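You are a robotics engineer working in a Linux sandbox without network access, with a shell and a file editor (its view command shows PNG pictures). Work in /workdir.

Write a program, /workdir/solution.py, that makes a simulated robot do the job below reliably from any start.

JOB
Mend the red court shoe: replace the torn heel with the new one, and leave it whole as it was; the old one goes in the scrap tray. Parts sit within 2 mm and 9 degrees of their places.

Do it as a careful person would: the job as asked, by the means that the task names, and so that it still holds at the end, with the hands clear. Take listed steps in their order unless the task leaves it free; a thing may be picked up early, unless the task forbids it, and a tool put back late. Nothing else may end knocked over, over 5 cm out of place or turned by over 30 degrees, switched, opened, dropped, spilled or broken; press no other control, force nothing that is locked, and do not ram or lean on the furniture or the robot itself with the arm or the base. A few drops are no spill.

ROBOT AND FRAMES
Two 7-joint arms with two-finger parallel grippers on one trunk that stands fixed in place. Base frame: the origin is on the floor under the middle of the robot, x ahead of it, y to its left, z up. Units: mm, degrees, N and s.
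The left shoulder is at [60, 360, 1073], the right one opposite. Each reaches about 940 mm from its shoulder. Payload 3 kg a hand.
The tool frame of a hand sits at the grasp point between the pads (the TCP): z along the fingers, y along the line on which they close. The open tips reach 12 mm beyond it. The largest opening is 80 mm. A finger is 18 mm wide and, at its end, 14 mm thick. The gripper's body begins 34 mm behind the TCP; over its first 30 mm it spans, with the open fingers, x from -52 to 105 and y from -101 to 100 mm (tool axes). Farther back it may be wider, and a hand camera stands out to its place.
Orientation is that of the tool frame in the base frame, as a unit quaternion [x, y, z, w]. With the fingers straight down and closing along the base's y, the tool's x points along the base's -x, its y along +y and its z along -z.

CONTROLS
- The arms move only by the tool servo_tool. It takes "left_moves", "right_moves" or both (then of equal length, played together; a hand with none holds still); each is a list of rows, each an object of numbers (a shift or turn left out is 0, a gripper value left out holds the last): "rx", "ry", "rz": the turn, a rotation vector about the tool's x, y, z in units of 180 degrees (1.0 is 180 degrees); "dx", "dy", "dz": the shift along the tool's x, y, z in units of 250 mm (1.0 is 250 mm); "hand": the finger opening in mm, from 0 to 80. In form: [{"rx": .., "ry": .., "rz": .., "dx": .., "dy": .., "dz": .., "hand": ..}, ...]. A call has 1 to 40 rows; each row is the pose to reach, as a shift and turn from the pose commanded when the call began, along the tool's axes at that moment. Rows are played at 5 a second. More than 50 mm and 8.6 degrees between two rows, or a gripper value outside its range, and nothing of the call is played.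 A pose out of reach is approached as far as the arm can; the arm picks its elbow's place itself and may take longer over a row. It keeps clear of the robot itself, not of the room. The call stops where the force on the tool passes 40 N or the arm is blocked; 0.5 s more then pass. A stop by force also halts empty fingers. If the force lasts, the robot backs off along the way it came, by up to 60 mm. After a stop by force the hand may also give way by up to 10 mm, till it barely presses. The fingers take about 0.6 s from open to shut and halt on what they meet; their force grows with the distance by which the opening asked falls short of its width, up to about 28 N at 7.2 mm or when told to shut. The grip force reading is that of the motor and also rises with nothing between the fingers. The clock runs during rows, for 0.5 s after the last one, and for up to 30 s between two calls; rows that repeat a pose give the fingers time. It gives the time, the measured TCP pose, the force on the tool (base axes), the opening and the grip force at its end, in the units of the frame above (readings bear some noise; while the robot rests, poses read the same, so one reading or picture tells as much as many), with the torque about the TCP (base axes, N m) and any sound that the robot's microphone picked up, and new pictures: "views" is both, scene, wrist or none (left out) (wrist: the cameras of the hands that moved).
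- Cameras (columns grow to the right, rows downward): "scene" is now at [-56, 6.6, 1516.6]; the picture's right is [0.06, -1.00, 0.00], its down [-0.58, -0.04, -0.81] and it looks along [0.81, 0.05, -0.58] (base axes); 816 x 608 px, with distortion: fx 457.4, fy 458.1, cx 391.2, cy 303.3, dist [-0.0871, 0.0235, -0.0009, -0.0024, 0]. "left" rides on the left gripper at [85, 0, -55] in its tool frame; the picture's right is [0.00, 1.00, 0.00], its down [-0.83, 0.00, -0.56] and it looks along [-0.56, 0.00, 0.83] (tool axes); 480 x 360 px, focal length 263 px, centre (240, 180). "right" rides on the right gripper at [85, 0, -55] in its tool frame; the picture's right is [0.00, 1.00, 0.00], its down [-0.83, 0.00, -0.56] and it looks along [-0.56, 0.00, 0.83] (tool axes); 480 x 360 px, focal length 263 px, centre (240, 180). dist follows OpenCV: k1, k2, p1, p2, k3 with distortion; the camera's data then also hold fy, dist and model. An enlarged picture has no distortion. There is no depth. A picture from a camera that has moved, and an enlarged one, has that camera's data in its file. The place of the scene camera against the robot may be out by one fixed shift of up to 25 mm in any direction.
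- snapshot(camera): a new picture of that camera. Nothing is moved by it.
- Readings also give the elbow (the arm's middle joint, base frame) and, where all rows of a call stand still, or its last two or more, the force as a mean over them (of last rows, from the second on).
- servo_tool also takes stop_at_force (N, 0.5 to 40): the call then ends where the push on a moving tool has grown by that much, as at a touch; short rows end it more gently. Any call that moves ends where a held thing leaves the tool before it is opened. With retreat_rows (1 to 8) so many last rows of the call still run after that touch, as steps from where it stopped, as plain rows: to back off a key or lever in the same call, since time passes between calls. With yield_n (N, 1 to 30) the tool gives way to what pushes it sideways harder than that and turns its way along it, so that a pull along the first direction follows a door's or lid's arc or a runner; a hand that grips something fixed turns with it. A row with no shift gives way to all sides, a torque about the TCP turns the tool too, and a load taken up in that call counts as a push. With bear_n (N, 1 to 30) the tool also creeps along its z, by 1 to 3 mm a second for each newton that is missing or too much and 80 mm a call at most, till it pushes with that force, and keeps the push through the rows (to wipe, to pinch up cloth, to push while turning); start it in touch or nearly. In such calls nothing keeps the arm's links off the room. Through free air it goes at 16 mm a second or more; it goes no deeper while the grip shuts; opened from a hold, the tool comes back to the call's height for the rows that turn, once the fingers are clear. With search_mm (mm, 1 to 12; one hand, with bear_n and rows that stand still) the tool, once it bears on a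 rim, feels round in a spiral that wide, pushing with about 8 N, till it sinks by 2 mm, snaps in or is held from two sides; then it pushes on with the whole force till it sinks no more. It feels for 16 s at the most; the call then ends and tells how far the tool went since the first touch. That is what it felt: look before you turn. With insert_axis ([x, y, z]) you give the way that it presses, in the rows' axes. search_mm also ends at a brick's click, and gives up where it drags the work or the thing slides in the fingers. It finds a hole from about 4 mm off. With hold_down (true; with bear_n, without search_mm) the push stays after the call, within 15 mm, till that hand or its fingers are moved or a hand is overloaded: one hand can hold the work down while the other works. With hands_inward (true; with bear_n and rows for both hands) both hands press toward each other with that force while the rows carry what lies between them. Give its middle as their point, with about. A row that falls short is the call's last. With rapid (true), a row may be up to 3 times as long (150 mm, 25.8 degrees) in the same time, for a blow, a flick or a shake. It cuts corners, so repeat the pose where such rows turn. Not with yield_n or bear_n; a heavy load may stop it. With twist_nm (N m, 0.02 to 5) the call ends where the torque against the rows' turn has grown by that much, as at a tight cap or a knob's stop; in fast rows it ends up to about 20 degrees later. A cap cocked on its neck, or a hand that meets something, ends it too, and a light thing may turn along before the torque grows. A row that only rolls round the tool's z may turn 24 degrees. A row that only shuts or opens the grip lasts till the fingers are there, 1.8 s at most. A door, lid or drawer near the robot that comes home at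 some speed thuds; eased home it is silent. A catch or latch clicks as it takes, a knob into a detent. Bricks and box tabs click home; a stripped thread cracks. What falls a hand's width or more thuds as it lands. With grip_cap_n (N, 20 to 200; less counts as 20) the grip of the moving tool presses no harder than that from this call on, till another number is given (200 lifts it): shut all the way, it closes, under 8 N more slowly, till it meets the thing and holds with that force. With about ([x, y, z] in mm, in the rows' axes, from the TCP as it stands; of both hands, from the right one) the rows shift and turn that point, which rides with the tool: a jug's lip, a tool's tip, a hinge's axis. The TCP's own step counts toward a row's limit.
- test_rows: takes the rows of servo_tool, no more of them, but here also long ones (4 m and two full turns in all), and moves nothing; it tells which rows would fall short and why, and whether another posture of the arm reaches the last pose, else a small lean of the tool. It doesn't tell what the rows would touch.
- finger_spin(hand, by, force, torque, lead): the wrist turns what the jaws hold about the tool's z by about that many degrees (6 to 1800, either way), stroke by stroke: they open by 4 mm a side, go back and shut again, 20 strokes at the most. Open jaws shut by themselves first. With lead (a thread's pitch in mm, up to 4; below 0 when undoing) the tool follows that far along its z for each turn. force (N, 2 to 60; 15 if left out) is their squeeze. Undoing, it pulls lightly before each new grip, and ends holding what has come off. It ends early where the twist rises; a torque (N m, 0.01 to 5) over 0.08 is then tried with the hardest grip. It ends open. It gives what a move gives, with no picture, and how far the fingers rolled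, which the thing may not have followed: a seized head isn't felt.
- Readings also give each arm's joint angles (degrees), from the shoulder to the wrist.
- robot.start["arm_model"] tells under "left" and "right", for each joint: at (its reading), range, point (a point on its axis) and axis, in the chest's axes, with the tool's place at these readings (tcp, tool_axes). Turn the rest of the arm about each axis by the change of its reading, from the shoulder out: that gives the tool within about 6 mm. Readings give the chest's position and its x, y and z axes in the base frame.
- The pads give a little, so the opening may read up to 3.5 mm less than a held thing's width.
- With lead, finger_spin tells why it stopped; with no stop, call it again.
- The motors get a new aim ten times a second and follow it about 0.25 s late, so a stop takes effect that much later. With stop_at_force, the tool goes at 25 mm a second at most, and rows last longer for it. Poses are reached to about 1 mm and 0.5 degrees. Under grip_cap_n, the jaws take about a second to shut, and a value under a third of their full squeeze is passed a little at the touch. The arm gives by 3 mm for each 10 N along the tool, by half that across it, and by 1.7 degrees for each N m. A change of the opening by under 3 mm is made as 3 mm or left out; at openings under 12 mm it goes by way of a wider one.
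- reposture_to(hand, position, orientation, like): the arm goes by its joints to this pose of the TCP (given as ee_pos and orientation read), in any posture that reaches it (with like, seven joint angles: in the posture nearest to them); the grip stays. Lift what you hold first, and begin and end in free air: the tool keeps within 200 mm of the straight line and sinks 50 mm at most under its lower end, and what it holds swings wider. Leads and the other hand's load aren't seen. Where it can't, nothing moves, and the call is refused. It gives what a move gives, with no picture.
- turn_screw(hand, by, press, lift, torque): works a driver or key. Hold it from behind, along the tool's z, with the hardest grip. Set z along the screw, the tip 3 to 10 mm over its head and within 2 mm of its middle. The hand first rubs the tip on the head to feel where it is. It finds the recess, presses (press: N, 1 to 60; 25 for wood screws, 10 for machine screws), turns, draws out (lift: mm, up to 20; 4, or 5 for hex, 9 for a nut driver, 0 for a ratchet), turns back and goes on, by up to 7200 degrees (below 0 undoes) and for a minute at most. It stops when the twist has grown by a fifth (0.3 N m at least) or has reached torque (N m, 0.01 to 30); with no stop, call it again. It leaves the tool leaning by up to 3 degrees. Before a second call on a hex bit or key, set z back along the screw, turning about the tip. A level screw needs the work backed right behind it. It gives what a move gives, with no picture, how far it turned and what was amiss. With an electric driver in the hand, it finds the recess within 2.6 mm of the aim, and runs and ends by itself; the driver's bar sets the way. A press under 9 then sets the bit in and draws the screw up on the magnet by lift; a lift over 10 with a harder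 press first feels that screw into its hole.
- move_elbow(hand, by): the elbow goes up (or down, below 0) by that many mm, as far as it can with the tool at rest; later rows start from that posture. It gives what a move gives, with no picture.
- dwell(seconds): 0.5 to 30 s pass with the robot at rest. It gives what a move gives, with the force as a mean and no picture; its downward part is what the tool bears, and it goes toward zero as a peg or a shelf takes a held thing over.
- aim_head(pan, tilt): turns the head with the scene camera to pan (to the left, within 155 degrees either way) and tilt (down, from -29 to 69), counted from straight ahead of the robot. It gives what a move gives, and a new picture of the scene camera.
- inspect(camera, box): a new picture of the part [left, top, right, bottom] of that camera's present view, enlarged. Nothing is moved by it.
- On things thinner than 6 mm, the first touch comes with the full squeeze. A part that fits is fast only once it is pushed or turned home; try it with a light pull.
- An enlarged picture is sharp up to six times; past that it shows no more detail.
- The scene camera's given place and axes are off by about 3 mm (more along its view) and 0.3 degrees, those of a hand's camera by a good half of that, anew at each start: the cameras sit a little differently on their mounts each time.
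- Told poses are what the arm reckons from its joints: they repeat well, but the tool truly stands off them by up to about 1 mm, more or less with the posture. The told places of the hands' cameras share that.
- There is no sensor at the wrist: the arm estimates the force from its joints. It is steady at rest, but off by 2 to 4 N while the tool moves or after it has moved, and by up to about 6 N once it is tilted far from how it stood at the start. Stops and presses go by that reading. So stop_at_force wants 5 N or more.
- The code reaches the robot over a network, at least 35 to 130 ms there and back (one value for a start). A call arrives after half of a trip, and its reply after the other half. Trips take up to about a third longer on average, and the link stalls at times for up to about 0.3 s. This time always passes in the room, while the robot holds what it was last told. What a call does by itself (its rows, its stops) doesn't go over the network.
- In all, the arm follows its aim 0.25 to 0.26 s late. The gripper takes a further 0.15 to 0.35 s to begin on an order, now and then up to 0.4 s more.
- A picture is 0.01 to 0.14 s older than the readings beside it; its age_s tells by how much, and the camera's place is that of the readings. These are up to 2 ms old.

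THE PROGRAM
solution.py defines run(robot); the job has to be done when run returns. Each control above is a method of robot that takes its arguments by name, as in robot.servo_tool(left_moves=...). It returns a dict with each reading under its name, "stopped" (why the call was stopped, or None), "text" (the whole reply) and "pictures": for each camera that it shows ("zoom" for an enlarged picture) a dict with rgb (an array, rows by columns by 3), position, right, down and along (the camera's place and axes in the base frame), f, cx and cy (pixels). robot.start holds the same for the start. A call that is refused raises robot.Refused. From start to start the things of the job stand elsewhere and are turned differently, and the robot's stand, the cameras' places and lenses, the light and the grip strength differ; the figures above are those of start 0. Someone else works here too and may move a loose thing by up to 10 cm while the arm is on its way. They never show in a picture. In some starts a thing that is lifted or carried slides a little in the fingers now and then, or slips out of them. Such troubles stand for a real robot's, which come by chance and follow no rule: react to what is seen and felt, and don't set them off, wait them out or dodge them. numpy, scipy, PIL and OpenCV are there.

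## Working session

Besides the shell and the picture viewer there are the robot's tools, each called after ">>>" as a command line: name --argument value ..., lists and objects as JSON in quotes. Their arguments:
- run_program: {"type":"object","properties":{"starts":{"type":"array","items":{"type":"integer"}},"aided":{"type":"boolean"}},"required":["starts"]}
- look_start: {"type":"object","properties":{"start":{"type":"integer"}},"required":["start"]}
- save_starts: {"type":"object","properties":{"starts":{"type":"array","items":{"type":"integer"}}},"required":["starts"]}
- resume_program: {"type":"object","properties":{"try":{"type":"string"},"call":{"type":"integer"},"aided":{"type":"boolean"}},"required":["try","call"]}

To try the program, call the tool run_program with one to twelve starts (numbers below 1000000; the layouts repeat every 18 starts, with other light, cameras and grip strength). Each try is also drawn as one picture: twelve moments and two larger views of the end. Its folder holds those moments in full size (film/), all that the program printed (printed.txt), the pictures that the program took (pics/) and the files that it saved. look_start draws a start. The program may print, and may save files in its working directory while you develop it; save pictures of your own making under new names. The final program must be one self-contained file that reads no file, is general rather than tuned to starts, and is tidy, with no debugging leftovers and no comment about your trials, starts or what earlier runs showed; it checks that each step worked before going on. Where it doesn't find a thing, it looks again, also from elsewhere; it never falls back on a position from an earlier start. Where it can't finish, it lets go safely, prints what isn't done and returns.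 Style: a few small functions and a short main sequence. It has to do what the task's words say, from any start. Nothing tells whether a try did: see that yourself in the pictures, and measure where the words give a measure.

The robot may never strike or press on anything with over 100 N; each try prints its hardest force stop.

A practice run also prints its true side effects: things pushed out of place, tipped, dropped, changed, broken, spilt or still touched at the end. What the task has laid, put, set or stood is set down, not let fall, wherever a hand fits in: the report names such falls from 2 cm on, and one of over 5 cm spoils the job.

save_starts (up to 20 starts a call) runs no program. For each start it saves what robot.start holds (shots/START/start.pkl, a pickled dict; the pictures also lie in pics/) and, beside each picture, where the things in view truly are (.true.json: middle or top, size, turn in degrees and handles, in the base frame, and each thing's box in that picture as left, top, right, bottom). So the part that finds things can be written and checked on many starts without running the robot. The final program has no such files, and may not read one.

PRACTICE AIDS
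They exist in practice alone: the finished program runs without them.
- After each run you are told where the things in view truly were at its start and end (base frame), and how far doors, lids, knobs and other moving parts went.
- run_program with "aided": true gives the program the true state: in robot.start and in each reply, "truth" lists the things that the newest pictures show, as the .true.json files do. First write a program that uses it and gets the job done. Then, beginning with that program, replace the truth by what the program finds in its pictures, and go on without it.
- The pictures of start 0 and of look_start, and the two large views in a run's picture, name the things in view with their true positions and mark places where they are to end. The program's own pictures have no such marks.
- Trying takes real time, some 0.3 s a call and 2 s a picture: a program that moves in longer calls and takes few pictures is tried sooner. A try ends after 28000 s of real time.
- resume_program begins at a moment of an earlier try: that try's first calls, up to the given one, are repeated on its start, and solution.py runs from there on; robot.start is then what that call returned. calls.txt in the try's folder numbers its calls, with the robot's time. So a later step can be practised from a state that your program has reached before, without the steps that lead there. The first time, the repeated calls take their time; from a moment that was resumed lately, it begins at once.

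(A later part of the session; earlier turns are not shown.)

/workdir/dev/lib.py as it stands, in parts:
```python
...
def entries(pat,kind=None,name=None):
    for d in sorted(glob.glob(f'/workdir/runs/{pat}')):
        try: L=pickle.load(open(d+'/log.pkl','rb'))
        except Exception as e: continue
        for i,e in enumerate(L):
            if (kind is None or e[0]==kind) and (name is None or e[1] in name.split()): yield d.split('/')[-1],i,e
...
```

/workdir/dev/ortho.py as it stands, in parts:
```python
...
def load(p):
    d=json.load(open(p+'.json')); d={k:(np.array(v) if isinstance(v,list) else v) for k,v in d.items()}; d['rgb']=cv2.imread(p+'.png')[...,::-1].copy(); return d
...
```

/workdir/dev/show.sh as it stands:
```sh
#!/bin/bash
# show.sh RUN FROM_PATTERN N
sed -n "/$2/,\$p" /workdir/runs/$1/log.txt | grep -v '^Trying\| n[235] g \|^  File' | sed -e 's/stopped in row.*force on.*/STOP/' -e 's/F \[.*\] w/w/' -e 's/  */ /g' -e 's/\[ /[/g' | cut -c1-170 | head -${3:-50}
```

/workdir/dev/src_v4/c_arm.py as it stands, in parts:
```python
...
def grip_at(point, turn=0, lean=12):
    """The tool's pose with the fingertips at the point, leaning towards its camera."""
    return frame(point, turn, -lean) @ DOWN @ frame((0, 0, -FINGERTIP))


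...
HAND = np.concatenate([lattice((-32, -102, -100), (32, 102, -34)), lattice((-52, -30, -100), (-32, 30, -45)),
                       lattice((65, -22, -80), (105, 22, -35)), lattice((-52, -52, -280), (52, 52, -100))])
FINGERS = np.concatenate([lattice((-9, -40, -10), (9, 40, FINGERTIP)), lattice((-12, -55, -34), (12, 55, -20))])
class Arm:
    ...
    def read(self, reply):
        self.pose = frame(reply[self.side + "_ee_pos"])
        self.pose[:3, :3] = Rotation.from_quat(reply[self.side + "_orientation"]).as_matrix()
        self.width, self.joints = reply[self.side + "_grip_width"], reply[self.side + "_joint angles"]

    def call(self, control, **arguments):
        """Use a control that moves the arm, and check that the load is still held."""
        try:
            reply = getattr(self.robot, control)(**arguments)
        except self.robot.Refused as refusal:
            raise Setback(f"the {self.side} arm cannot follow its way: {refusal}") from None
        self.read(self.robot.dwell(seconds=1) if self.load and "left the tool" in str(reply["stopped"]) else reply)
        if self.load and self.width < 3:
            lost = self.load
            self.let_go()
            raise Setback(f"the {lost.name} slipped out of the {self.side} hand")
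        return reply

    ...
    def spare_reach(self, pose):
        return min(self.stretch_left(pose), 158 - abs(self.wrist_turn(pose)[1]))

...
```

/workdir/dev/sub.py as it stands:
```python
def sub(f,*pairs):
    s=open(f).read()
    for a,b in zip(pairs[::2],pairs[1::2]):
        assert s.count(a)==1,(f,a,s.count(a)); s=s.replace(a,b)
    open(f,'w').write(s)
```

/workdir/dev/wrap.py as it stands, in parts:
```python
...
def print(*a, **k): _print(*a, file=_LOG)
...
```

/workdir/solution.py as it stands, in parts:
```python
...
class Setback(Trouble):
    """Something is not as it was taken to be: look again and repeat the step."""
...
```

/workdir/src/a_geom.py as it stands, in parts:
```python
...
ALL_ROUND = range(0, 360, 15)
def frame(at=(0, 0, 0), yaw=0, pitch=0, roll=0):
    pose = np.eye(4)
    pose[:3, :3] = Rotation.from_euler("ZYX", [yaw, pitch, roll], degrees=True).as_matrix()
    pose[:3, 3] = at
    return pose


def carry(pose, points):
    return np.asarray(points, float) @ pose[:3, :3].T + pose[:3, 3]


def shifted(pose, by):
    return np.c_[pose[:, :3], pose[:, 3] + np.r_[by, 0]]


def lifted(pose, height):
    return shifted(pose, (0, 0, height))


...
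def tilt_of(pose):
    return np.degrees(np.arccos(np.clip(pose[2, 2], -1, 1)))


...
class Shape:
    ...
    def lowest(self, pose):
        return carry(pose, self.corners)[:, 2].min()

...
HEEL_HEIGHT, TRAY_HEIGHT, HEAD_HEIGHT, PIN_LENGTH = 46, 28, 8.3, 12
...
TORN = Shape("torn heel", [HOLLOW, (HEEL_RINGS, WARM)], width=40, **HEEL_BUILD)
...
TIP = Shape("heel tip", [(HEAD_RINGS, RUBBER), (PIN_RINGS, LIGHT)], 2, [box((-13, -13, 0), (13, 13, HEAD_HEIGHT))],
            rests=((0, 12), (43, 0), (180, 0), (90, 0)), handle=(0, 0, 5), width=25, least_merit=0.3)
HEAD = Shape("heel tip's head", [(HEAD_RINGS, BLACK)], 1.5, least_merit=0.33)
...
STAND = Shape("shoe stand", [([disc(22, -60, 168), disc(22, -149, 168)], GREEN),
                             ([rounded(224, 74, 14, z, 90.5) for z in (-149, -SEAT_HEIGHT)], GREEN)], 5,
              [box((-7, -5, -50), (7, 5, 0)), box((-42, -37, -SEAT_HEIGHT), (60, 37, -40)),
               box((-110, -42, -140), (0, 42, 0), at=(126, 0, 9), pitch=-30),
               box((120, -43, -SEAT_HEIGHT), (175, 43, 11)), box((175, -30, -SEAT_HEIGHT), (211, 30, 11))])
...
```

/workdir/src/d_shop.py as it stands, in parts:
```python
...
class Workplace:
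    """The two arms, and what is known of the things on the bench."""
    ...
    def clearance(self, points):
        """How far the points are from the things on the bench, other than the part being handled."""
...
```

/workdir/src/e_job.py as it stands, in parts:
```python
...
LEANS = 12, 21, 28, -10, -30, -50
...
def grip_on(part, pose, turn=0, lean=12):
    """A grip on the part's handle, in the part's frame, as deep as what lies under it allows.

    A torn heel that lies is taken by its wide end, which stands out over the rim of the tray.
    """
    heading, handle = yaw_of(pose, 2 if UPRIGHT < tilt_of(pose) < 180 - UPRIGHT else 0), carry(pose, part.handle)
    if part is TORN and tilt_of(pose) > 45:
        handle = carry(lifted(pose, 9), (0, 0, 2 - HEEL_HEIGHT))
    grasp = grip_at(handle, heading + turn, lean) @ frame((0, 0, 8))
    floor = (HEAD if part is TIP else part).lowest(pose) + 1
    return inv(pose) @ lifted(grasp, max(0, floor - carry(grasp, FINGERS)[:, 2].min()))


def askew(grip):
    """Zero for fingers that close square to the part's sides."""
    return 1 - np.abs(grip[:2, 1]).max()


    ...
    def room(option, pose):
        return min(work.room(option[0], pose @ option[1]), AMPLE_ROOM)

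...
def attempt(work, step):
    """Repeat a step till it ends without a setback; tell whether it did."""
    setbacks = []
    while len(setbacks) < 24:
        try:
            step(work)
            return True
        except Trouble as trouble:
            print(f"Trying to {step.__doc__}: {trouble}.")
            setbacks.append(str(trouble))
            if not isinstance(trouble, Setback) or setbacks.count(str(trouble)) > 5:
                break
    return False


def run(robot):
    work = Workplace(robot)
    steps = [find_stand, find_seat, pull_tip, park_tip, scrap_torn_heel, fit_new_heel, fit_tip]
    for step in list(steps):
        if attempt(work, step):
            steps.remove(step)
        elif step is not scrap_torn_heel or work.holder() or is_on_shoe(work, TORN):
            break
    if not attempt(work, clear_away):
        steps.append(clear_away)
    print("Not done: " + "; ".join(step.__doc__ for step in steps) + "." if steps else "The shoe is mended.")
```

```bash
cd /workdir; for s in 24 27 29; do echo "-- $s"; dev/show.sh 050_start$s 'did not get hold' 200 | grep -v '^== scrap\|Setback' | sed 's/match torn heel //; s/ypr/ /' | cut -c1-140 | head -19; done
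```

```text
-- 24
 r100 merit 0.32 3s [742.3 -167.7 861.6]   [176.2 -75.3 173.6] mid [764. -171.7 868.1] truth@53 [753. -169. 877.] y-9 t180 [14]
 r30 merit 0.20 1s [788.8 -157.7 860.5]   [73.6 -50.8 132.9] mid [769.3 -164.2 870.9] truth@57 [753. -169. 877.] y-9 t180 [15, 16]
 r30 merit 0.22 1s [800.6 -130.3 859.6]   [91.4 -66.1 107. ] mid [778.7 -136.7 862.9] truth@61 [753. -169. 877.] y-9 t180 [17, 18]
 r30 merit 0.16 1s [731.1 -158. 893.5]   [-111.4 -23. 92.7] mid [752.4 -166.6 894.8] truth@66 [753. -169. 877.] y-9 t180 [19, 20]
 r100 merit 0.35 3s [741.6 -167.5 861.7]   [172.7 -74.7 176.9] mid [763.3 -171.5 868.4] truth@70 [753. -169. 877.] y-9 t180 [21]
 r30 merit 0.19 1s [791.2 -161.4 866. ]   [118.6 29.3 116.7] mid [770.4 -166.2 874.6] truth@74 [753. -169. 877.] y-9 t180 [22, 23]
 r100 merit 0.20 3s [642. -221.8 873.8]   [172.7 32.3 -140.1] mid [633.9 -205.9 888.3] truth@77 [753. -169. 877.] y-9 t180 [24]
 r100 merit 0.14 2s [600.4 -194.7 862.3]   [154.1 -47.8 122. ] mid [599.6 -215.9 871. ] truth@79 [753. -169. 877.] y-9 t180 [25]
 r100 merit 0.13 2s [613.3 -5.9 873.8]   [37.3 42.9 -141.4] mid [632.1 -9.6 886.4] truth@81 [753. -169. 877.] y-9 t180 [26]
 r100 merit 0.11 2s [655.8 425.8 862.3]   [65.8 -45.1 -114.4] mid [672.3 411.5 869.5] truth@83 [753. -169. 877.] y-9 t180 [27]
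 r100 merit 0.25 2s [797. -189. 862.3]   [-129.9 -26.5 -110.2] mid [782.3 -172.9 869.7] truth@85 [753. -169. 877.] y-9 t180 [28]
 r100 merit 0.15 2s [802.8 -174.7 862.3]   [125.9 -27.8 105.9] mid [786.2 -189.5 868.2] truth@87 [753. -169. 877.] y-9 t180 [29]
 r100 merit 0.10 2s [705.3 12.5 862. ]   [133.2 -44.2 115.8] mid [694.7 -6.3 869.7] truth@90 [753. -169. 877.] y-9 t180 [30]
 r100 merit 0.10 2s [598.1 445.8 861.6]   [111.6 -67.9 174.6] mid [603.8 425.5 870.9] truth@92 [753. -169. 877.] y-9 t180 [31]
 match heel lying on the sole r30 merit 0.04 1s [722.6 12.1 994.9]   [9.8 -46.2 -82.4] mid [729.1 -10. 993.3] [32, 33]
 r30 merit 0.24 1s [769. -117.2 866.8]   [133. -60.6 112.6] mid [758.5 -137.1 871.7] truth@101 [753. -169. 877.] y-9 t180 [34, 35]
 r30 merit 0.20 1s [757.1 -121.6 875.8]   [16.9 -83.5 -100.5] mid [759.7 -144.4 877. ] truth@105 [753. -169. 877.] y-9 t180 [36, 37]
 r30 merit 0.17 1s [745.2 -122.7 875.4]   [35.2 -84.5 -118.1] mid [748.1 -145.5 877.1] truth@109 [753. -169. 877.] y-9 t180 [38, 39]
 r100 merit 0.13 3s [801.7 -189.7 895.6]   [109.6 0. 0. ] mid [801.5 -189. 872.6] truth@112 [753. -169. 877.] y-9 t180 [40]
-- 27
 r100 merit 0.53 3s [659.5 -153.1 862.1]   [56.6 -6.5 107.6] mid [641.1 -141.1 869. ] truth@53 [637. -133. 873.] y56 t107 [14]
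 r30 merit 0.38 1s [655.2 -152. 872.6]   [51.7 -5.7 97.5] mid [637.6 -137.5 875.6] truth@57 [637. -133. 873.] y56 t107 [15, 16]
== close_on #57 t124 right turn 63 lean 126 world -23 28
 #59 t131 r n19 g6 [618.5 -125. 892.2] w 79.9 
 MOVED torn heel @59 [637.0, -133.0, 873.0] y56.0 -> @60 [662.0, -154.0, 873.0] y-6.0 t107
 MOVED scrap tray @59 [637.0, -131.0, 864.0] y-91.0 -> @60 [626.0, -165.0, 864.0] y-87.0 t0
 MOVED torn heel @60 [662.0, -154.0, 873.0] y-6.0 -> @61 [674.0, -123.0, 873.0] y-10.0 t107
 MOVED scrap tray @60 [626.0, -165.0, 864.0] y-87.0 -> @61 [638.0, -129.0, 864.0] y-91.0 t0
 r30 merit 0.10 1s [653.2 -97.9 873.5]   [-121.5 21.1 102.1] mid [671.1 -111.7 877.7] truth@67 [674. -123. 873.] y-10 t107 [17, 18]
 r100 merit 0.16 3s [709.8 -133.2 895.7]   [-160. -0. 0.] mid [709.1 -133.4 872.7] truth@70 [674. -123. 873.] y-10 t107 [19]
 r100 merit 0.45 2s [682. -154.5 862.1]   [176.2 -21.6 -110.4] mid [685.6 -133.1 869.8] truth@72 [674. -123. 873.] y-10 t107 [20]
 r30 merit 0.30 1s [669.8 -143.7 864.8]   [-10.9 -8.1 109.1] mid [673.5 -122.3 872.4] truth@76 [674. -123. 873.] y-10 t107 [21, 22]
 r30 merit 0.27 1s [676.1 -69.4 860.7]   [4.1 1.7 -112.6] mid [678.6 -90.5 869.5] truth@80 [674. -123. 873.] y-10 t107 [23, 24]
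 r30 merit 0.27 1s [670.9 -144.5 865.3]   [69.7 62.5 168.4] mid [673.6 -123.8 875.1] truth@84 [674. -123. 873.] y-10 t107 [25, 26]
 r30 merit 0.28 1s [671.6 -138.1 868.4]   [77.4 37. 171.5] mid [671.4 -123.5 886.1] truth@88 [674. -123. 873.] y-10 t107 [27, 28]
 r30 merit 0.30 1s [673.6 -139.8 869.2]   [95.4 40.6 -179.5] mid [672.3 -124.4 886.2] truth@92 [674. -123. 873.] y-10 t107 [29, 30]
== close_on #92 t188 right turn 1 lean -118 world 95 21
 #94 t195 r n19 g6 [671.7 -112.7 915.4] w 80.0 
 MOVED torn heel @94 [674.0, -123.0, 873.0] y-10.0 -> @95 [626.0, -99.0, 873.0] y-35.0 t107
-- 29
 r100 merit 0.50 3s [717.8 -184.7 862.9]   [164.9 -64.8 174.4] mid [736.9 -192.2 873.3] truth@55 [733. -184. 873.] y74 t107 [15]
 r30 merit 0.50 1s [712.8 -177. 866.2]   [73.5 -7. -107.8] mid [733.7 -183.3 873.3] truth@59 [733. -184. 873.] y74 t107 [16, 17]
== close_on #59 t128 right turn -65 lean 136 world 146 28
 #61 t134 r n19 g6 [754.2 -191.6 893.1] w 80.0 
 MOVED torn heel @61 [733.0, -184.0, 873.0] y74.0 -> @62 [707.0, -173.0, 873.0] y135.0 t107
 MOVED scrap tray @61 [723.0, -192.0, 864.0] y-96.0 -> @62 [725.0, -178.0, 864.0] y-92.0 t0
 r30 merit 0.38 1s [689.3 -188.3 866.7]   [-166.7 -70.8 -149.3] mid [704.5 -172.6 873.9] truth@68 [707. -175. 873.] y134 t107 [18, 19]
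 r30 merit 0.23 1s [698.9 -185.1 859.3]   [-158.3 -71.6 -162.5] mid [715.5 -171.1 866.9] truth@72 [707. -175. 873.] y134 t107 [20, 21]
 r30 merit 0.12 1s [691.9 -195.4 859.7]   [117.4 -78.4 -74. ] mid [708.7 -179.6 859.1] truth@77 [707. -175. 873.] y134 t107 [22, 23]
 r100 merit 0.37 3s [695.9 -196. 863.3]   [133.3 -8.1 -106.4] mid [712.1 -181. 869.8] truth@81 [707. -175. 873.] y134 t107 [24]
 r30 merit 0.30 1s [759.4 -155.9 860.6]   [-84.1 -6.3 -107.6] mid [737.6 -158.2 867.6] truth@85 [707. -175. 873.] y134 t107 [25, 26]
 r30 merit 0.39 1s [690.4 -189.2 865.8]   [133.9 -7.7 -105.5] mid [706.4 -173.9 872. ] truth@90 [707. -175. 873.] y134 t107 [27, 28]
 r30 merit 0.32 1s [754.8 -153.4 866.7]   [-81.6 1.7 -105.9] mid [733.1 -157.6 873. ] truth@94 [707. -175. 873.] y134 t107 [29, 30]
 r30 merit 0.44 1s [690. -189.2 864.6]   [134.3 -8.1 -106.6] mid [705.9 -173.9 871.2] truth@98 [707. -175. 873.] y134 t107 [31, 32]
FAILED
calls 98 time 219.9
```

```bash
cd /workdir; python3 - <<'E'
exec(open('dev/sub.py').read())
sub('src/e_job.py', '''    """Zero for fingers that close square to the part's sides."""
    return 1 - np.abs(grip[:2, 1]).max()''', '''    """Zero for fingers that close square to the part's sides and axis."""
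    return 1 - np.abs(grip[:2, 1]).max() + min(abs(grip[2, 1]), 0.3) * 0.6''')
E
cat > dev/mkres.py <<'E'
# mkres.py RUN STEP LOST [DONE...]: harness that resumes a step with the places of an earlier run
import pickle,sys,numpy as np,os
run,step,lost=sys.argv[1:4]
L=[e for e in pickle.load(open(f'runs/{run}/log.pkl','rb')) if e[0]=='match']
first=lambda n:next(e[5] for e in L if e[1]==n and e[6]>(.25 if n in('TRAY','HEEL','BLOCK') else 0))
seat=first('HEAD'); err=(first('STAND')-seat)[:3,3]; P={'STAND':seat}
for n in 'LEAFLET','TRAY','HEEL','BLOCK':
    p=first(n).copy(); p[:3,3]-=err; P[n]=p
b=[e[5] for e in L if e[1]=='BLOCK' and len(e[2])==2]
if b: P['BLOCK']=P['TIP']=b[0]
P.pop(lost,None)
open('/tmp/res.py','w').write(f'''
def _custom(robot):
    work = Workplace(robot); work.scene_error = np.array({err.tolist()})
    work.places = {{{", ".join(f"{n}: np.array({p.tolist()})" for n,p in P.items())}}}
    work.handled = {lost}
    print("The shoe is mended." if attempt(work, {step}) else "FAILED")
''')
os.system('dev/build.sh dev /tmp/res.py')
E
python3 dev/mkres.py 050_start29 scrap_torn_heel TORN; grep -n '== scrap' runs/050_start29/log.txt | head -4;  grep -n '== scrap' runs/050_start27/log.txt | head -4
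```

```text
1094 solution.py
30:== scrap_torn_heel #36 t71
43:== scrap_torn_heel #46 t96
51:== scrap_torn_heel #52 t110
63:== scrap_torn_heel #64 t141
29:== scrap_torn_heel #34 t69
42:== scrap_torn_heel #44 t94
50:== scrap_torn_heel #50 t109
64:== scrap_torn_heel #62 t137
```

>>> resume_program --try "050_start29" --call 52 --aided true

```text
start 29: the program ran to its end; ended at 185 s after 43 calls; force stops 0; side effects: re worn was dropped, not set down; picture: runs/051_start29/film.png
truly, at the start (base frame, mm): new heel middle [719.0, 189.0, 873.0], turned 87.0 degrees; small heel tip middle [761.0, -77.0, 1006.0], turned 90.0 degrees; torn heel middle [761.0, -76.0, 984.0], turned 90.0 degrees; scrap tray top [722.0, -192.0, 854.0], turned -96.0 degrees; red court shoe middle [762.0, 15.0, 945.0], turned 90.0 degrees
truly, at the end (base frame, mm): new heel middle [719.0, 189.0, 873.0], turned 87.0 degrees; small heel tip middle [666.0, 3.0, 872.0], turned 0.0 degrees; torn heel middle [715.0, -188.0, 873.0], turned 93.0 degrees; scrap tray top [710.0, -189.0, 854.0], turned -92.0 degrees; scrap tray middle [710.0, -189.0, 864.0], turned -92.0 degrees; red court shoe middle [762.0, 15.0, 945.0], turned 90.0 degrees; drilled block middle [667.0, 3.0, 862.0], turned -88.0 degrees; leaflet middle [940.0, 31.0, 983.0], turned -90.0 degrees; top stock chest drawer middle [755.0, 100.0, 723.0], slid to 0.0 (shut 0.0, open 343.0)
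truly, parts that move: top stock chest drawer slides from 0 (shut) to 343 (open) mm: 0 at the start, 0 to 0 on the way, 0 at the end; second stock chest drawer slides from 0 (shut) to 343 (open) mm: 0 at the start, 0 to 0 on the way, 0 at the end
```

```bash
cd /workdir; python3 dev/mkres.py 050_start27 scrap_torn_heel TORN
```

```text
1094 solution.py
```

>>> resume_program --try "050_start27" --call 50 --aided true

```text
start 27: the program ran to its end; ended at 301 s after 109 calls; force stops 0; side effects: re worn was dropped, not set down; picture: runs/052_start27/film.png
truly, at the start (base frame, mm): new heel middle [683.0, 289.0, 873.0], turned 65.0 degrees; small heel tip middle [711.0, -27.0, 1006.0], turned 90.0 degrees; torn heel middle [711.0, -26.0, 984.0], turned 90.0 degrees; scrap tray top [637.0, -130.0, 854.0], turned -91.0 degrees; red court shoe middle [712.0, 65.0, 945.0], turned 90.0 degrees; drilled block middle [602.0, 101.0, 862.0], turned -69.0 degrees
truly, at the end (base frame, mm): new heel middle [683.0, 289.0, 873.0], turned 65.0 degrees; small heel tip middle [602.0, 101.0, 872.0], turned 15.0 degrees; torn heel middle [664.0, -166.0, 886.0], turned -22.0 degrees; scrap tray top [667.0, -143.0, 854.0], turned -107.0 degrees; scrap tray middle [667.0, -143.0, 864.0], turned -107.0 degrees; red court shoe middle [712.0, 65.0, 945.0], turned 90.0 degrees; drilled block middle [602.0, 101.0, 862.0], turned -69.0 degrees; leaflet middle [887.0, 147.0, 983.0], turned -93.0 degrees; top stock chest drawer middle [705.0, 150.0, 723.0], slid to 0.0 (shut 0.0, open 343.0)
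truly, parts that move: top stock chest drawer slides from 0 (shut) to 343 (open) mm: 0 at the start, 0 to 0 on the way, 0 at the end; second stock chest drawer slides from 0 (shut) to 343 (open) mm: 0 at the start, 0 to 0 on the way, 0 at the end
```

```bash
cd /workdir; for s in 051_start29 052_start27; do echo "-- $s"; dev/show.sh $s '== scrap' 200 | grep -v '^== scrap' | sed 's/match torn heel //; s/ypr/ /' | cut -c1-140 | head -16; done
```

```text
-- 051_start29
 r100 merit 0.50 3s [717.7 -184.8 862.9]   [165.3 -65.2 173.9] mid [736.9 -192.4 873.2] truth@3 [733. -184. 873.] y74 t107 [1]
 r30 merit 0.53 1s [710.6 -176.2 865.1]   [73.6 -7. -107.6] mid [731.6 -182.5 872.1] truth@7 [733. -184. 873.] y74 t107 [2, 3]
 !! Setback the torn heel lies otherwise than it seemed
 r30 merit 0.62 1s [710.5 -176.4 864.7]   [73.5 -7.1 -107.7] mid [731.4 -182.8 871.8] truth@11 [733. -184. 873.] y74 t107 [4, 5]
== close_on #11 t131 right turn -65 lean 136 world 146 28
 #13 t138 r n19 g6 [752.5 -190.8 892.6] w 79.8 
 MOVED torn heel @13 [734.0, -184.0, 873.0] y74.0 -> @14 [724.0, -172.0, 874.0] y108.0 t110
 MOVED scrap tray @13 [723.0, -192.0, 864.0] y-96.0 -> @14 [713.0, -171.0, 864.0] y-82.0 t0
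 MOVED torn heel @14 [724.0, -172.0, 874.0] y108.0 -> @15 [721.0, -189.0, 873.0] y97.0 t107
 MOVED scrap tray @14 [713.0, -171.0, 864.0] y-82.0 -> @15 [710.0, -189.0, 864.0] y-93.0 t0
 !! Setback the fingers did not get hold of the torn heel
 r30 merit 0.48 1s [697.2 -191. 865.3]   [97.5 -7.2 -107.5] mid [718.9 -188.3 872.3] truth@20 [721. -189. 873.] y98 t107 [6, 7]
 !! Setback the torn heel lies otherwise than it seemed
 r30 merit 0.21 1s [692.8 -190.4 868.4]   [20.6 76.1 -165.9] mid [715.2 -188. 873. ] truth@24 [721. -189. 873.] y98 t107 [8, 9]
== close_on #24 t156 right turn 3 lean 54 world -174 -50
 #26 t163 r n19 g6 [732.2 -185.8 892.8] w 80.0 STOP
-- 052_start27
 r100 merit 0.54 3s [658.8 -152.7 862.1]   [56.7 -6.8 108.2] mid [640.4 -140.8 869.3] truth@3 [637. -133. 873.] y56 t107 [1]
 r30 merit 0.36 1s [657.8 -151.7 873.1]   [53.8 -7.5 97.1] mid [639.6 -137.9 876. ] truth@7 [637. -133. 873.] y56 t107 [2, 3]
== close_on #7 t124 right turn 61 lean 125 world -20 28
 #9 t131 r n19 g6 [619.8 -126.4 892.4] w 79.8 
 MOVED torn heel @9 [637.0, -133.0, 873.0] y56.0 -> @10 [668.0, -152.0, 873.0] y-3.0 t107
 MOVED scrap tray @9 [637.0, -131.0, 864.0] y-91.0 -> @10 [630.0, -156.0, 864.0] y-87.0 t0
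 MOVED torn heel @10 [668.0, -152.0, 873.0] y-3.0 -> @11 [674.0, -128.0, 873.0] y-9.0 t107
 MOVED scrap tray @10 [630.0, -156.0, 864.0] y-87.0 -> @11 [636.0, -126.0, 864.0] y-94.0 t0
 !! Setback the fingers did not get hold of the torn heel
 r30 merit 0.05 1s [612.9 -144.7 871.1]   [34.9 69.3 133.6] mid [615.8 -122.4 876. ] truth@16 [674. -128. 873.] y-9 t107 [4, 5]
 !! Setback the torn heel is not where it was
 r100 merit 0.18 3s [695.8 -134.4 895.7]   [-22.9 0. -0. ] mid [696.5 -134.6 872.7] truth@19 [674. -128. 873.] y-9 t107 [6]
 r100 merit 0.10 2s [708.5 -135.9 895.6]   [-159.5 -0. 0. ] mid [707.9 -136.1 872.6] truth@21 [674. -128. 873.] y-9 t107 [7]
 r100 merit 0.09 2s [643.2 43.4 863. ]   [169.7 56.5 136.4] mid [626.3 30.4 871.6] truth@23 [674. -128. 873.] y-9 t107 [8]
 r100 merit 0.12 2s [647.2 473.3 862.3]   [111. -43.5 114.5] mid [629.8 460.1 869.7] truth@25 [674. -128. 873.] y-9 t107 [9]
 r100 merit 0.51 2s [673.7 -151.7 861.7]   [-133.8 -69.5 -142.8] mid [675.4 -129.9 868.8] truth@27 [674. -128. 873.] y-9 t107 [10]
```

```bash
cd /workdir; python3 - <<'E'
exec(open('dev/sub.py').read())
sub('src/e_job.py', '''    if part is TORN and tilt_of(pose) > 45:
        handle = carry(lifted(pose, 9), (0, 0, 2 - HEEL_HEIGHT))
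    grasp = grip_at(handle, heading + turn, lean) @ frame((0, 0, 8))
    floor = (HEAD if part is TIP else part).lowest(pose) + 1
''', '''    floor = (HEAD if part is TIP else part).lowest(pose) + 1
    if part is TORN and tilt_of(pose) > 45:
        handle, floor = carry(pose, (0, 0, 2 - HEEL_HEIGHT)), floor + TRAY_HEIGHT - 2.5
    grasp = grip_at(handle, heading + turn, lean) @ frame((0, 0, 8))
''')
E
cat > dev/t_room2.py <<'E'
exec(open('dev/lib.py').read())
class R:
    start={s+k:v for s in('left','right') for k,v in (('_ee_pos',[500,0,1200]),('_orientation',[0,1,0,0]),('_grip_width',80),('_joint angles',[0]*7))}
    start['pictures']={s:dict(position=np.zeros(3)) for s in('left','right')}
for run,lost in ('050_start29',0),('050_start27',0):
    L=[e for _,_,e in entries(run,'match')]
    first=lambda n:next(e[5] for e in L if e[1]==n)
    w=Workplace(R); seat=first('HEAD'); err=(first('STAND')-seat)[:3,3]
    w.places={STAND:seat,**{globals()[n]:shifted(first(n),-err) for n in('LEAFLET','TRAY','BLOCK','HEEL')}}
    was=next(e[5] for e in L if e[1]=='TORN' and len(e[2])==2); w.handled=TORN
    for way in product(ALL_ROUND,LEANS):
        g=grip_on(TORN,was,*way); p=was@g
        if abs(g[2,1])<.27: print(run,way,f"{g[2,1]:.2f} room {w.room(w.right,p):.0f} reach {w.right.spare_reach(p):.0f} hand {w.clearance(carry(p,HAND)):.0f} fing {w.clearance(carry(p,FINGERS)):.0f}",p[:3,3]) if w.room(w.right,p)>-8 else 0
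E
python3 dev/t_room2.py
```

```text
050_start29 (165, -30) -0.25 room -3 reach 5 hand -3 fing 2 [ 754.2 -191.6  895.8]
050_start29 (345, 21) 0.25 room -8 reach 30 hand -8 fing 2 [ 753.7 -191.3  895.4]
050_start29 (345, 28) 0.25 room -4 reach 10 hand -4 fing 2 [ 754.1 -191.6  895.8]
050_start27 (15, 12) -0.26 room -7 reach 68 hand -7 fing 2 [ 619.8 -125.1  891.9]
050_start27 (15, 21) -0.26 room -0 reach 68 hand -0 fing 2 [ 619.2 -124.8  892.7]
050_start27 (15, 28) -0.26 room 5 reach 68 hand 5 fing 1 [ 618.8 -124.6  893.1]
050_start27 (180, -50) -0.00 room -2 reach 84 hand -2 fing 1 [ 618.  -123.4  892.8]
050_start27 (195, -30) 0.26 room 7 reach 68 hand 7 fing 1 [ 618.6 -124.6  893.2]
050_start27 (195, -50) 0.26 room 5 reach 69 hand 5 fing 0 [ 617.6 -124.1  892.8]
050_start27 (345, -50) 0.26 room 2 reach 38 hand 2 fing 7 [ 622.6 -128.   892.8]
```

```bash
cd /workdir; python3 - <<'E'
exec(open('dev/sub.py').read())
sub('src/e_job.py', '''    """Zero for fingers that close square to the part's sides and axis."""
    return 1 - np.abs(grip[:2, 1]).max() + min(abs(grip[2, 1]), 0.3) * 0.6''', '''    """Zero for fingers that close square to the part's sides."""
    return 1 - np.abs(grip[:2, 1]).max()''')
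E
python3 dev/mkres.py 050_start27 scrap_torn_heel TORN
```

```text
1094 solution.py
```

>>> resume_program --try "050_start27" --call 50 --aided true

```text
start 27: the program ran to its end; ended at 219 s after 60 calls; force stops 0; side effects: re worn was dropped, not set down; picture: runs/053_start27/film.png
truly, at the start (base frame, mm): new heel middle [683.0, 289.0, 873.0], turned 65.0 degrees; small heel tip middle [711.0, -27.0, 1006.0], turned 90.0 degrees; torn heel middle [711.0, -26.0, 984.0], turned 90.0 degrees; scrap tray top [637.0, -130.0, 854.0], turned -91.0 degrees; red court shoe middle [712.0, 65.0, 945.0], turned 90.0 degrees; drilled block middle [602.0, 101.0, 862.0], turned -69.0 degrees
truly, at the end (base frame, mm): new heel middle [683.0, 289.0, 873.0], turned 65.0 degrees; small heel tip middle [602.0, 101.0, 872.0], turned 15.0 degrees; torn heel middle [659.0, -149.0, 873.0], turned -5.0 degrees; scrap tray top [660.0, -145.0, 854.0], turned -98.0 degrees; scrap tray middle [660.0, -145.0, 864.0], turned -98.0 degrees; red court shoe middle [712.0, 65.0, 945.0], turned 90.0 degrees; drilled block middle [602.0, 101.0, 862.0], turned -69.0 degrees; leaflet middle [887.0, 147.0, 983.0], turned -93.0 degrees; top stock chest drawer middle [705.0, 150.0, 723.0], slid to 0.0 (shut 0.0, open 343.0)
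truly, parts that move: top stock chest drawer slides from 0 (shut) to 343 (open) mm: 0 at the start, 0 to 0 on the way, 0 at the end; second stock chest drawer slides from 0 (shut) to 343 (open) mm: 0 at the start, 0 to 0 on the way, 0 at the end
```

```bash
cd /workdir; python3 dev/mkres.py 050_start29 scrap_torn_heel TORN
```

```text
1094 solution.py
```

>>> resume_program --try "050_start29" --call 52 --aided true

```text
start 29: the program ran to its end; ended at 410 s after 138 calls; force stops 0; side effects: re worn was dropped, not set down; picture: runs/054_start29/film.png
truly, at the start (base frame, mm): new heel middle [719.0, 189.0, 873.0], turned 87.0 degrees; small heel tip middle [761.0, -77.0, 1006.0], turned 90.0 degrees; torn heel middle [761.0, -76.0, 984.0], turned 90.0 degrees; scrap tray top [722.0, -192.0, 854.0], turned -96.0 degrees; red court shoe middle [762.0, 15.0, 945.0], turned 90.0 degrees
truly, at the end (base frame, mm): new heel middle [719.0, 189.0, 873.0], turned 87.0 degrees; small heel tip middle [666.0, 3.0, 872.0], turned 0.0 degrees; torn heel middle [676.0, -175.0, 873.0], turned 157.0 degrees; drilled block middle [667.0, 3.0, 862.0], turned -88.0 degrees; red court shoe middle [762.0, 15.0, 945.0], turned 90.0 degrees; scrap tray middle [724.0, -174.0, 864.0], turned -93.0 degrees; top stock chest drawer middle [755.0, 100.0, 723.0], slid to 0.0 (shut 0.0, open 343.0); leaflet middle [940.0, 31.0, 983.0], turned -90.0 degrees; second stock chest drawer middle [755.0, 100.0, 547.0], slid to 0.0 (shut 0.0, open 343.0)
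truly, parts that move: top stock chest drawer slides from 0 (shut) to 343 (open) mm: 0 at the start, 0 to 0 on the way, 0 at the end; second stock chest drawer slides from 0 (shut) to 343 (open) mm: 0 at the start, 0 to 0 on the way, 0 at the end
```

```bash
cd /workdir; for s in 053_start27 054_start29; do echo "-- $s"; dev/show.sh $s '== scrap' 200 | grep -v '^== scrap' | sed 's/match torn heel //; s/ypr/ /' | cut -c1-140 | head -12; tail -2 runs/$s/log.txt; done
```

```text
-- 053_start27
 r100 merit 0.58 2s [658.5 -152.1 862.1]   [57. -7.6 108.5] mid [640.1 -140.4 869.4] truth@3 [637. -133. 873.] y56 t107 [1]
 r30 merit 0.41 1s [656.5 -147.2 867.8]   [55.9 -8.9 104.2] mid [638. -134.8 873.5] truth@7 [637. -133. 873.] y56 t107 [2, 3]
== close_on #7 t123 right turn 58 lean 125 world -17 21
 #9 t130 r n19 g6 [618.8 -124.4 893.7] w 80.0 
 MOVED torn heel @9 [637.0, -133.0, 873.0] y56.0 -> @10 [677.0, -150.0, 873.0] y10.0 t107
 !! Setback the fingers did not get hold of the torn heel
 r30 merit 0.12 1s [656.7 -124.1 862.3]   [48.5 -12.1 -107.1] mid [672.7 -139.2 869. ] truth@17 [677. -150. 873.] y10 t107 [4, 5]
 !! Setback the torn heel is not where it was
 r100 merit 0.56 2s [694.6 -175.1 861.7]   [-76.8 -63.6 -160.7] mid [682.9 -158.2 872. ] truth@20 [677. -150. 873.] y10 t107 [6]
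 r30 merit 0.25 1s [679.5 -161.4 860. ]   [14.3 -6. 117.4] mid [674.1 -141.7 870.6] truth@24 [677. -150. 873.] y10 t107 [7, 8]
 !! Setback the torn heel lies otherwise than it seemed
 r30 merit 0.36 1s [679.8 -161.7 860. ]   [15. -4.9 121.1] mid [674.4 -142.8 871.8] truth@28 [677. -150. 873.] y10 t107 [9, 10]
The shoe is mended.
calls 57 time 219.0
-- 054_start29
 r100 merit 0.51 3s [717.7 -184.7 862.9]   [164.2 -64.4 174.6] mid [736.7 -192.4 873.4] truth@3 [733. -184. 873.] y74 t107 [1]
 r30 merit 0.53 1s [710.8 -176.6 864.6]   [73.9 -6.9 -107.6] mid [731.8 -182.8 871.7] truth@7 [733. -184. 873.] y74 t107 [2, 3]
 !! Setback the torn heel lies otherwise than it seemed
 r30 merit 0.65 1s [710.7 -176.6 864.6]   [73.6 -7.3 -107.6] mid [731.7 -182.9 871.6] truth@11 [733. -184. 873.] y74 t107 [4, 5]
== close_on #11 t131 right turn -64 lean 136 world 146 28
 #13 t138 r n19 g6 [751.9 -191. 893.8] w 80.0 
 MOVED torn heel @13 [733.0, -184.0, 873.0] y74.0 -> @14 [676.0, -175.0, 873.0] y157.0 t107
 MOVED scrap tray @13 [723.0, -192.0, 864.0] y-96.0 -> @14 [724.0, -174.0, 864.0] y-93.0 t0
 !! Setback the fingers did not get hold of the torn heel
 r30 merit 0.08 1s [719. -189.8 884.1]   [101.4 48.1 111. ] mid [696.6 -187.5 889.1] truth@20 [676. -175. 873.] y157 t107 [6, 7]
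 !! Setback the torn heel is not where it was
 r100 merit 0.38 3s [689.1 -11.4 864.3]   [-165.5 66.5 -150.2] mid [668.3 -5. 871.6] truth@23 [676. -175. 873.] y157 t107 [8]
FAILED
calls 135 time 409.6
```

```bash
cd /workdir; sed -i 's/carry(pose, (0, 0, 2 - HEEL_HEIGHT)), floor/carry(pose, (0, 0, -2 - HEEL_HEIGHT)), floor/' src/e_job.py; python3 dev/mkres.py 050_start29 scrap_torn_heel TORN
```

```text
1094 solution.py
```

>>> resume_program --try "050_start29" --call 52 --aided true

```text
start 29: the program ran to its end; ended at 272 s after 71 calls; force stops 0; side effects: re worn was dropped, not set down; picture: runs/055_start29/film.png
truly, at the start (base frame, mm): new heel middle [719.0, 189.0, 873.0], turned 87.0 degrees; small heel tip middle [761.0, -77.0, 1006.0], turned 90.0 degrees; torn heel middle [761.0, -76.0, 984.0], turned 90.0 degrees; scrap tray top [722.0, -192.0, 854.0], turned -96.0 degrees; red court shoe middle [762.0, 15.0, 945.0], turned 90.0 degrees
truly, at the end (base frame, mm): new heel middle [719.0, 189.0, 873.0], turned 87.0 degrees; small heel tip middle [666.0, 3.0, 872.0], turned 0.0 degrees; torn heel middle [707.0, -150.0, 873.0], turned 102.0 degrees; scrap tray top [716.0, -163.0, 854.0], turned -84.0 degrees; scrap tray middle [716.0, -163.0, 864.0], turned -84.0 degrees; red court shoe middle [762.0, 15.0, 945.0], turned 90.0 degrees; drilled block middle [667.0, 3.0, 862.0], turned -88.0 degrees; leaflet middle [940.0, 31.0, 983.0], turned -90.0 degrees; top stock chest drawer middle [755.0, 100.0, 723.0], slid to 0.0 (shut 0.0, open 343.0)
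truly, parts that move: top stock chest drawer slides from 0 (shut) to 343 (open) mm: 0 at the start, 0 to 0 on the way, 0 at the end
```

```bash
cd /workdir; python3 dev/mkres.py 050_start27 scrap_torn_heel TORN
```

```text
1094 solution.py
```

>>> resume_program --try "050_start27" --call 50 --aided true

```text
start 27: the program ran to its end; ended at 221 s after 63 calls; force stops 0; side effects: re worn was dropped, not set down; picture: runs/056_start27/film.png
truly, at the start (base frame, mm): new heel middle [683.0, 289.0, 873.0], turned 65.0 degrees; small heel tip middle [711.0, -27.0, 1006.0], turned 90.0 degrees; torn heel middle [711.0, -26.0, 984.0], turned 90.0 degrees; scrap tray top [637.0, -130.0, 854.0], turned -91.0 degrees; red court shoe middle [712.0, 65.0, 945.0], turned 90.0 degrees; drilled block middle [602.0, 101.0, 862.0], turned -69.0 degrees
truly, at the end (base frame, mm): new heel middle [683.0, 289.0, 873.0], turned 65.0 degrees; small heel tip middle [602.0, 101.0, 872.0], turned 15.0 degrees; torn heel middle [669.0, -167.0, 873.0], turned -48.0 degrees; scrap tray top [643.0, -146.0, 854.0], turned -97.0 degrees; scrap tray middle [643.0, -146.0, 864.0], turned -97.0 degrees; red court shoe middle [712.0, 65.0, 945.0], turned 90.0 degrees; drilled block middle [602.0, 101.0, 862.0], turned -69.0 degrees; leaflet middle [887.0, 147.0, 983.0], turned -93.0 degrees; top stock chest drawer middle [705.0, 150.0, 723.0], slid to 0.0 (shut 0.0, open 343.0)
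truly, parts that move: top stock chest drawer slides from 0 (shut) to 343 (open) mm: 0 at the start, 0 to 0 on the way, 0 at the end; second stock chest drawer slides from 0 (shut) to 343 (open) mm: 0 at the start, 0 to 0 on the way, 0 at the end
```

```bash
cd /workdir; for s in 055_start29 056_start27; do echo "-- $s"; dev/show.sh $s '== close_on' 200 | grep -v '^== scrap' | sed 's/match torn heel //; s/ypr/ /' | cut -c1-140 | head -7; tail -2 runs/$s/log.txt; done
```

```text
-- 055_start29
== close_on #11 t132 right turn -65 lean 136 world 146 28
 #13 t139 r n19 g6 [755.9 -192.3 894.2] w 80.0 
 MOVED torn heel @13 [733.0, -184.0, 873.0] y74.0 -> @14 [707.0, -150.0, 873.0] y102.0 t107
 MOVED scrap tray @13 [723.0, -192.0, 864.0] y-96.0 -> @14 [716.0, -163.0, 864.0] y-84.0 t0
 !! Setback the fingers did not get hold of the torn heel
 r30 merit 0.32 1s [683.6 -152.6 865.1]   [101.1 -6.8 -107.8] mid [705.1 -148.5 872.1] truth@20 [707. -150. 873.] y102 t107 [6, 7]
 !! Setback the torn heel lies otherwise than it seemed
FAILED
calls 68 time 271.4
-- 056_start27
== close_on #7 t124 right turn 61 lean 125 world -21 21
 #9 t130 r n19 g6 [616.9 -122.2 893.3] w 80.0 
 MOVED torn heel @9 [637.0, -133.0, 873.0] y56.0 -> @10 [662.0, -149.0, 873.0] y6.0 t107
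 !! Setback the fingers did not get hold of the torn heel
 r30 merit 0.33 1s [676.2 -178.4 860.4]   [9.2 -8.3 107.5] mid [672.4 -156.8 867.4] truth@16 [662. -149. 873.] y6 t107 [4, 5]
 !! Setback the torn heel lies otherwise than it seemed
 r30 merit 0.47 1s [665.6 -165. 862.5]   [7. -8.9 114.1] mid [662.4 -144.2 871.9] truth@20 [662. -149. 873.] y6 t107 [6, 7]
FAILED
calls 60 time 220.8
```

```bash
cd /workdir; sed -i 's/carry(pose, (0, 0, -2 - HEEL_HEIGHT)), floor/carry(pose, (0, 0, 2 - HEEL_HEIGHT)), floor/' src/e_job.py; dev/build.sh; awk 'length>120{print FILENAME": "FNR": "length}' src/*.py; python3 -m pyflakes solution.py 2>&1 | head; python3 - <<'E'
import re,ast,collections
s=open('/workdir/solution.py').read()
names=collections.Counter(re.findall(r'[A-Za-z_]\w*',s))
t=ast.parse(s)
defs={n.name for n in ast.walk(t) if isinstance(n,(ast.FunctionDef,ast.ClassDef))}|{n.id for n in ast.walk(t) if isinstance(n,ast.Name) and isinstance(n.ctx,ast.Store)}|{n.attr for n in ast.walk(t) if isinstance(n,ast.Attribute) and isinstance(n.ctx,ast.Store)}
print([d for d in defs if names[d]<2])
print(sorted(((n.end_lineno-n.lineno+1,n.name) for n in ast.walk(t) if isinstance(n,ast.FunctionDef)),reverse=True)[:8])
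E
sed -n '/    def locate/,$p' src/d_shop.py
```

```text
988 solution.py
python3.13: No module named pyflakes
['run']
[(32, 'refine'), (32, 'fetch'), (30, 'search'), (25, 'outline'), (20, 'find_edges'), (18, 'find_stand'), (17, 'scrap_torn_heel'), (17, 'pull_tip')]
    def locate(self, arm, shape, hover):
        """Measure how a thing lies now; if it has gone, forget its place."""
        was = self.places[shape]
        groups = [[was]] + shape.ways_to_lie([np.r_[carry(was, shape.middle)[:2], self.bench]], range(0, 360, 10))
        if shape.handle:
            groups += [[lifted(was @ frame(pitch=pitch, roll=roll), 3)] for pitch, roll in 20 * COMPASS.T]
        toppled = shape in (HEEL, TORN) and tilt_of(was) > 45 and near(was, self.seat, 100)
        pose = self.measure(arm, TOPPLED if toppled else shape, groups, hover, 30)
        if pose is None or shape is TORN and near(pose, self.places[BLOCK], 25):
            del self.places[shape]
            raise Setback(f"the {shape.name} is not where it was")
        self.places[shape], self.unconfirmed = pose, []
        return pose
```

```bash
cd /workdir; python3 - <<'E'
exec(open('dev/sub.py').read())
sub('src/c_arm.py', '''        try:
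            reply = getattr(self.robot, control)(**arguments)
        except self.robot.Refused as refusal:
            raise Setback(f"the {self.side} arm cannot follow its way: {refusal}") from None
''', '''        reply = getattr(self.robot, control)(**arguments)
''')
sub('src/e_job.py', "        except Trouble as trouble:", "        except (Trouble, work.robot.Refused) as trouble:",
"if not isinstance(trouble, Setback) or setbacks", "if type(trouble) is Trouble or setbacks",
"    if not attempt(work, clear_away):", "    if work.places and not attempt(work, clear_away):",
'"""Repeat a step till it ends without a setback; tell whether it did."""', '"""Repeat a step till it ends without a setback, or the same one keeps coming; tell whether it is done."""')
E
dev/build.sh; sed -n '/^def attempt/,$p' solution.py
```

```text
985 solution.py
def attempt(work, step):
    """Repeat a step till it ends without a setback, or the same one keeps coming; tell whether it is done."""
    setbacks = []
    while len(setbacks) < 24:
        try:
            step(work)
            return True
        except (Trouble, work.robot.Refused) as trouble:
            print(f"Trying to {step.__doc__}: {trouble}.")
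            setbacks.append(str(trouble))
            if type(trouble) is Trouble or setbacks.count(str(trouble)) > 5:
                break
    return False


def run(robot):
    work = Workplace(robot)
    steps = [find_stand, find_seat, pull_tip, park_tip, scrap_torn_heel, fit_new_heel, fit_tip]
    for step in list(steps):
        if attempt(work, step):
            steps.remove(step)
        elif step is not scrap_torn_heel or work.holder() or is_on_shoe(work, TORN):
            break
    if work.places and not attempt(work, clear_away):
        steps.append(clear_away)
    print("Not done: " + "; ".join(step.__doc__ for step in steps) + "." if steps else "The shoe is mended.")
```

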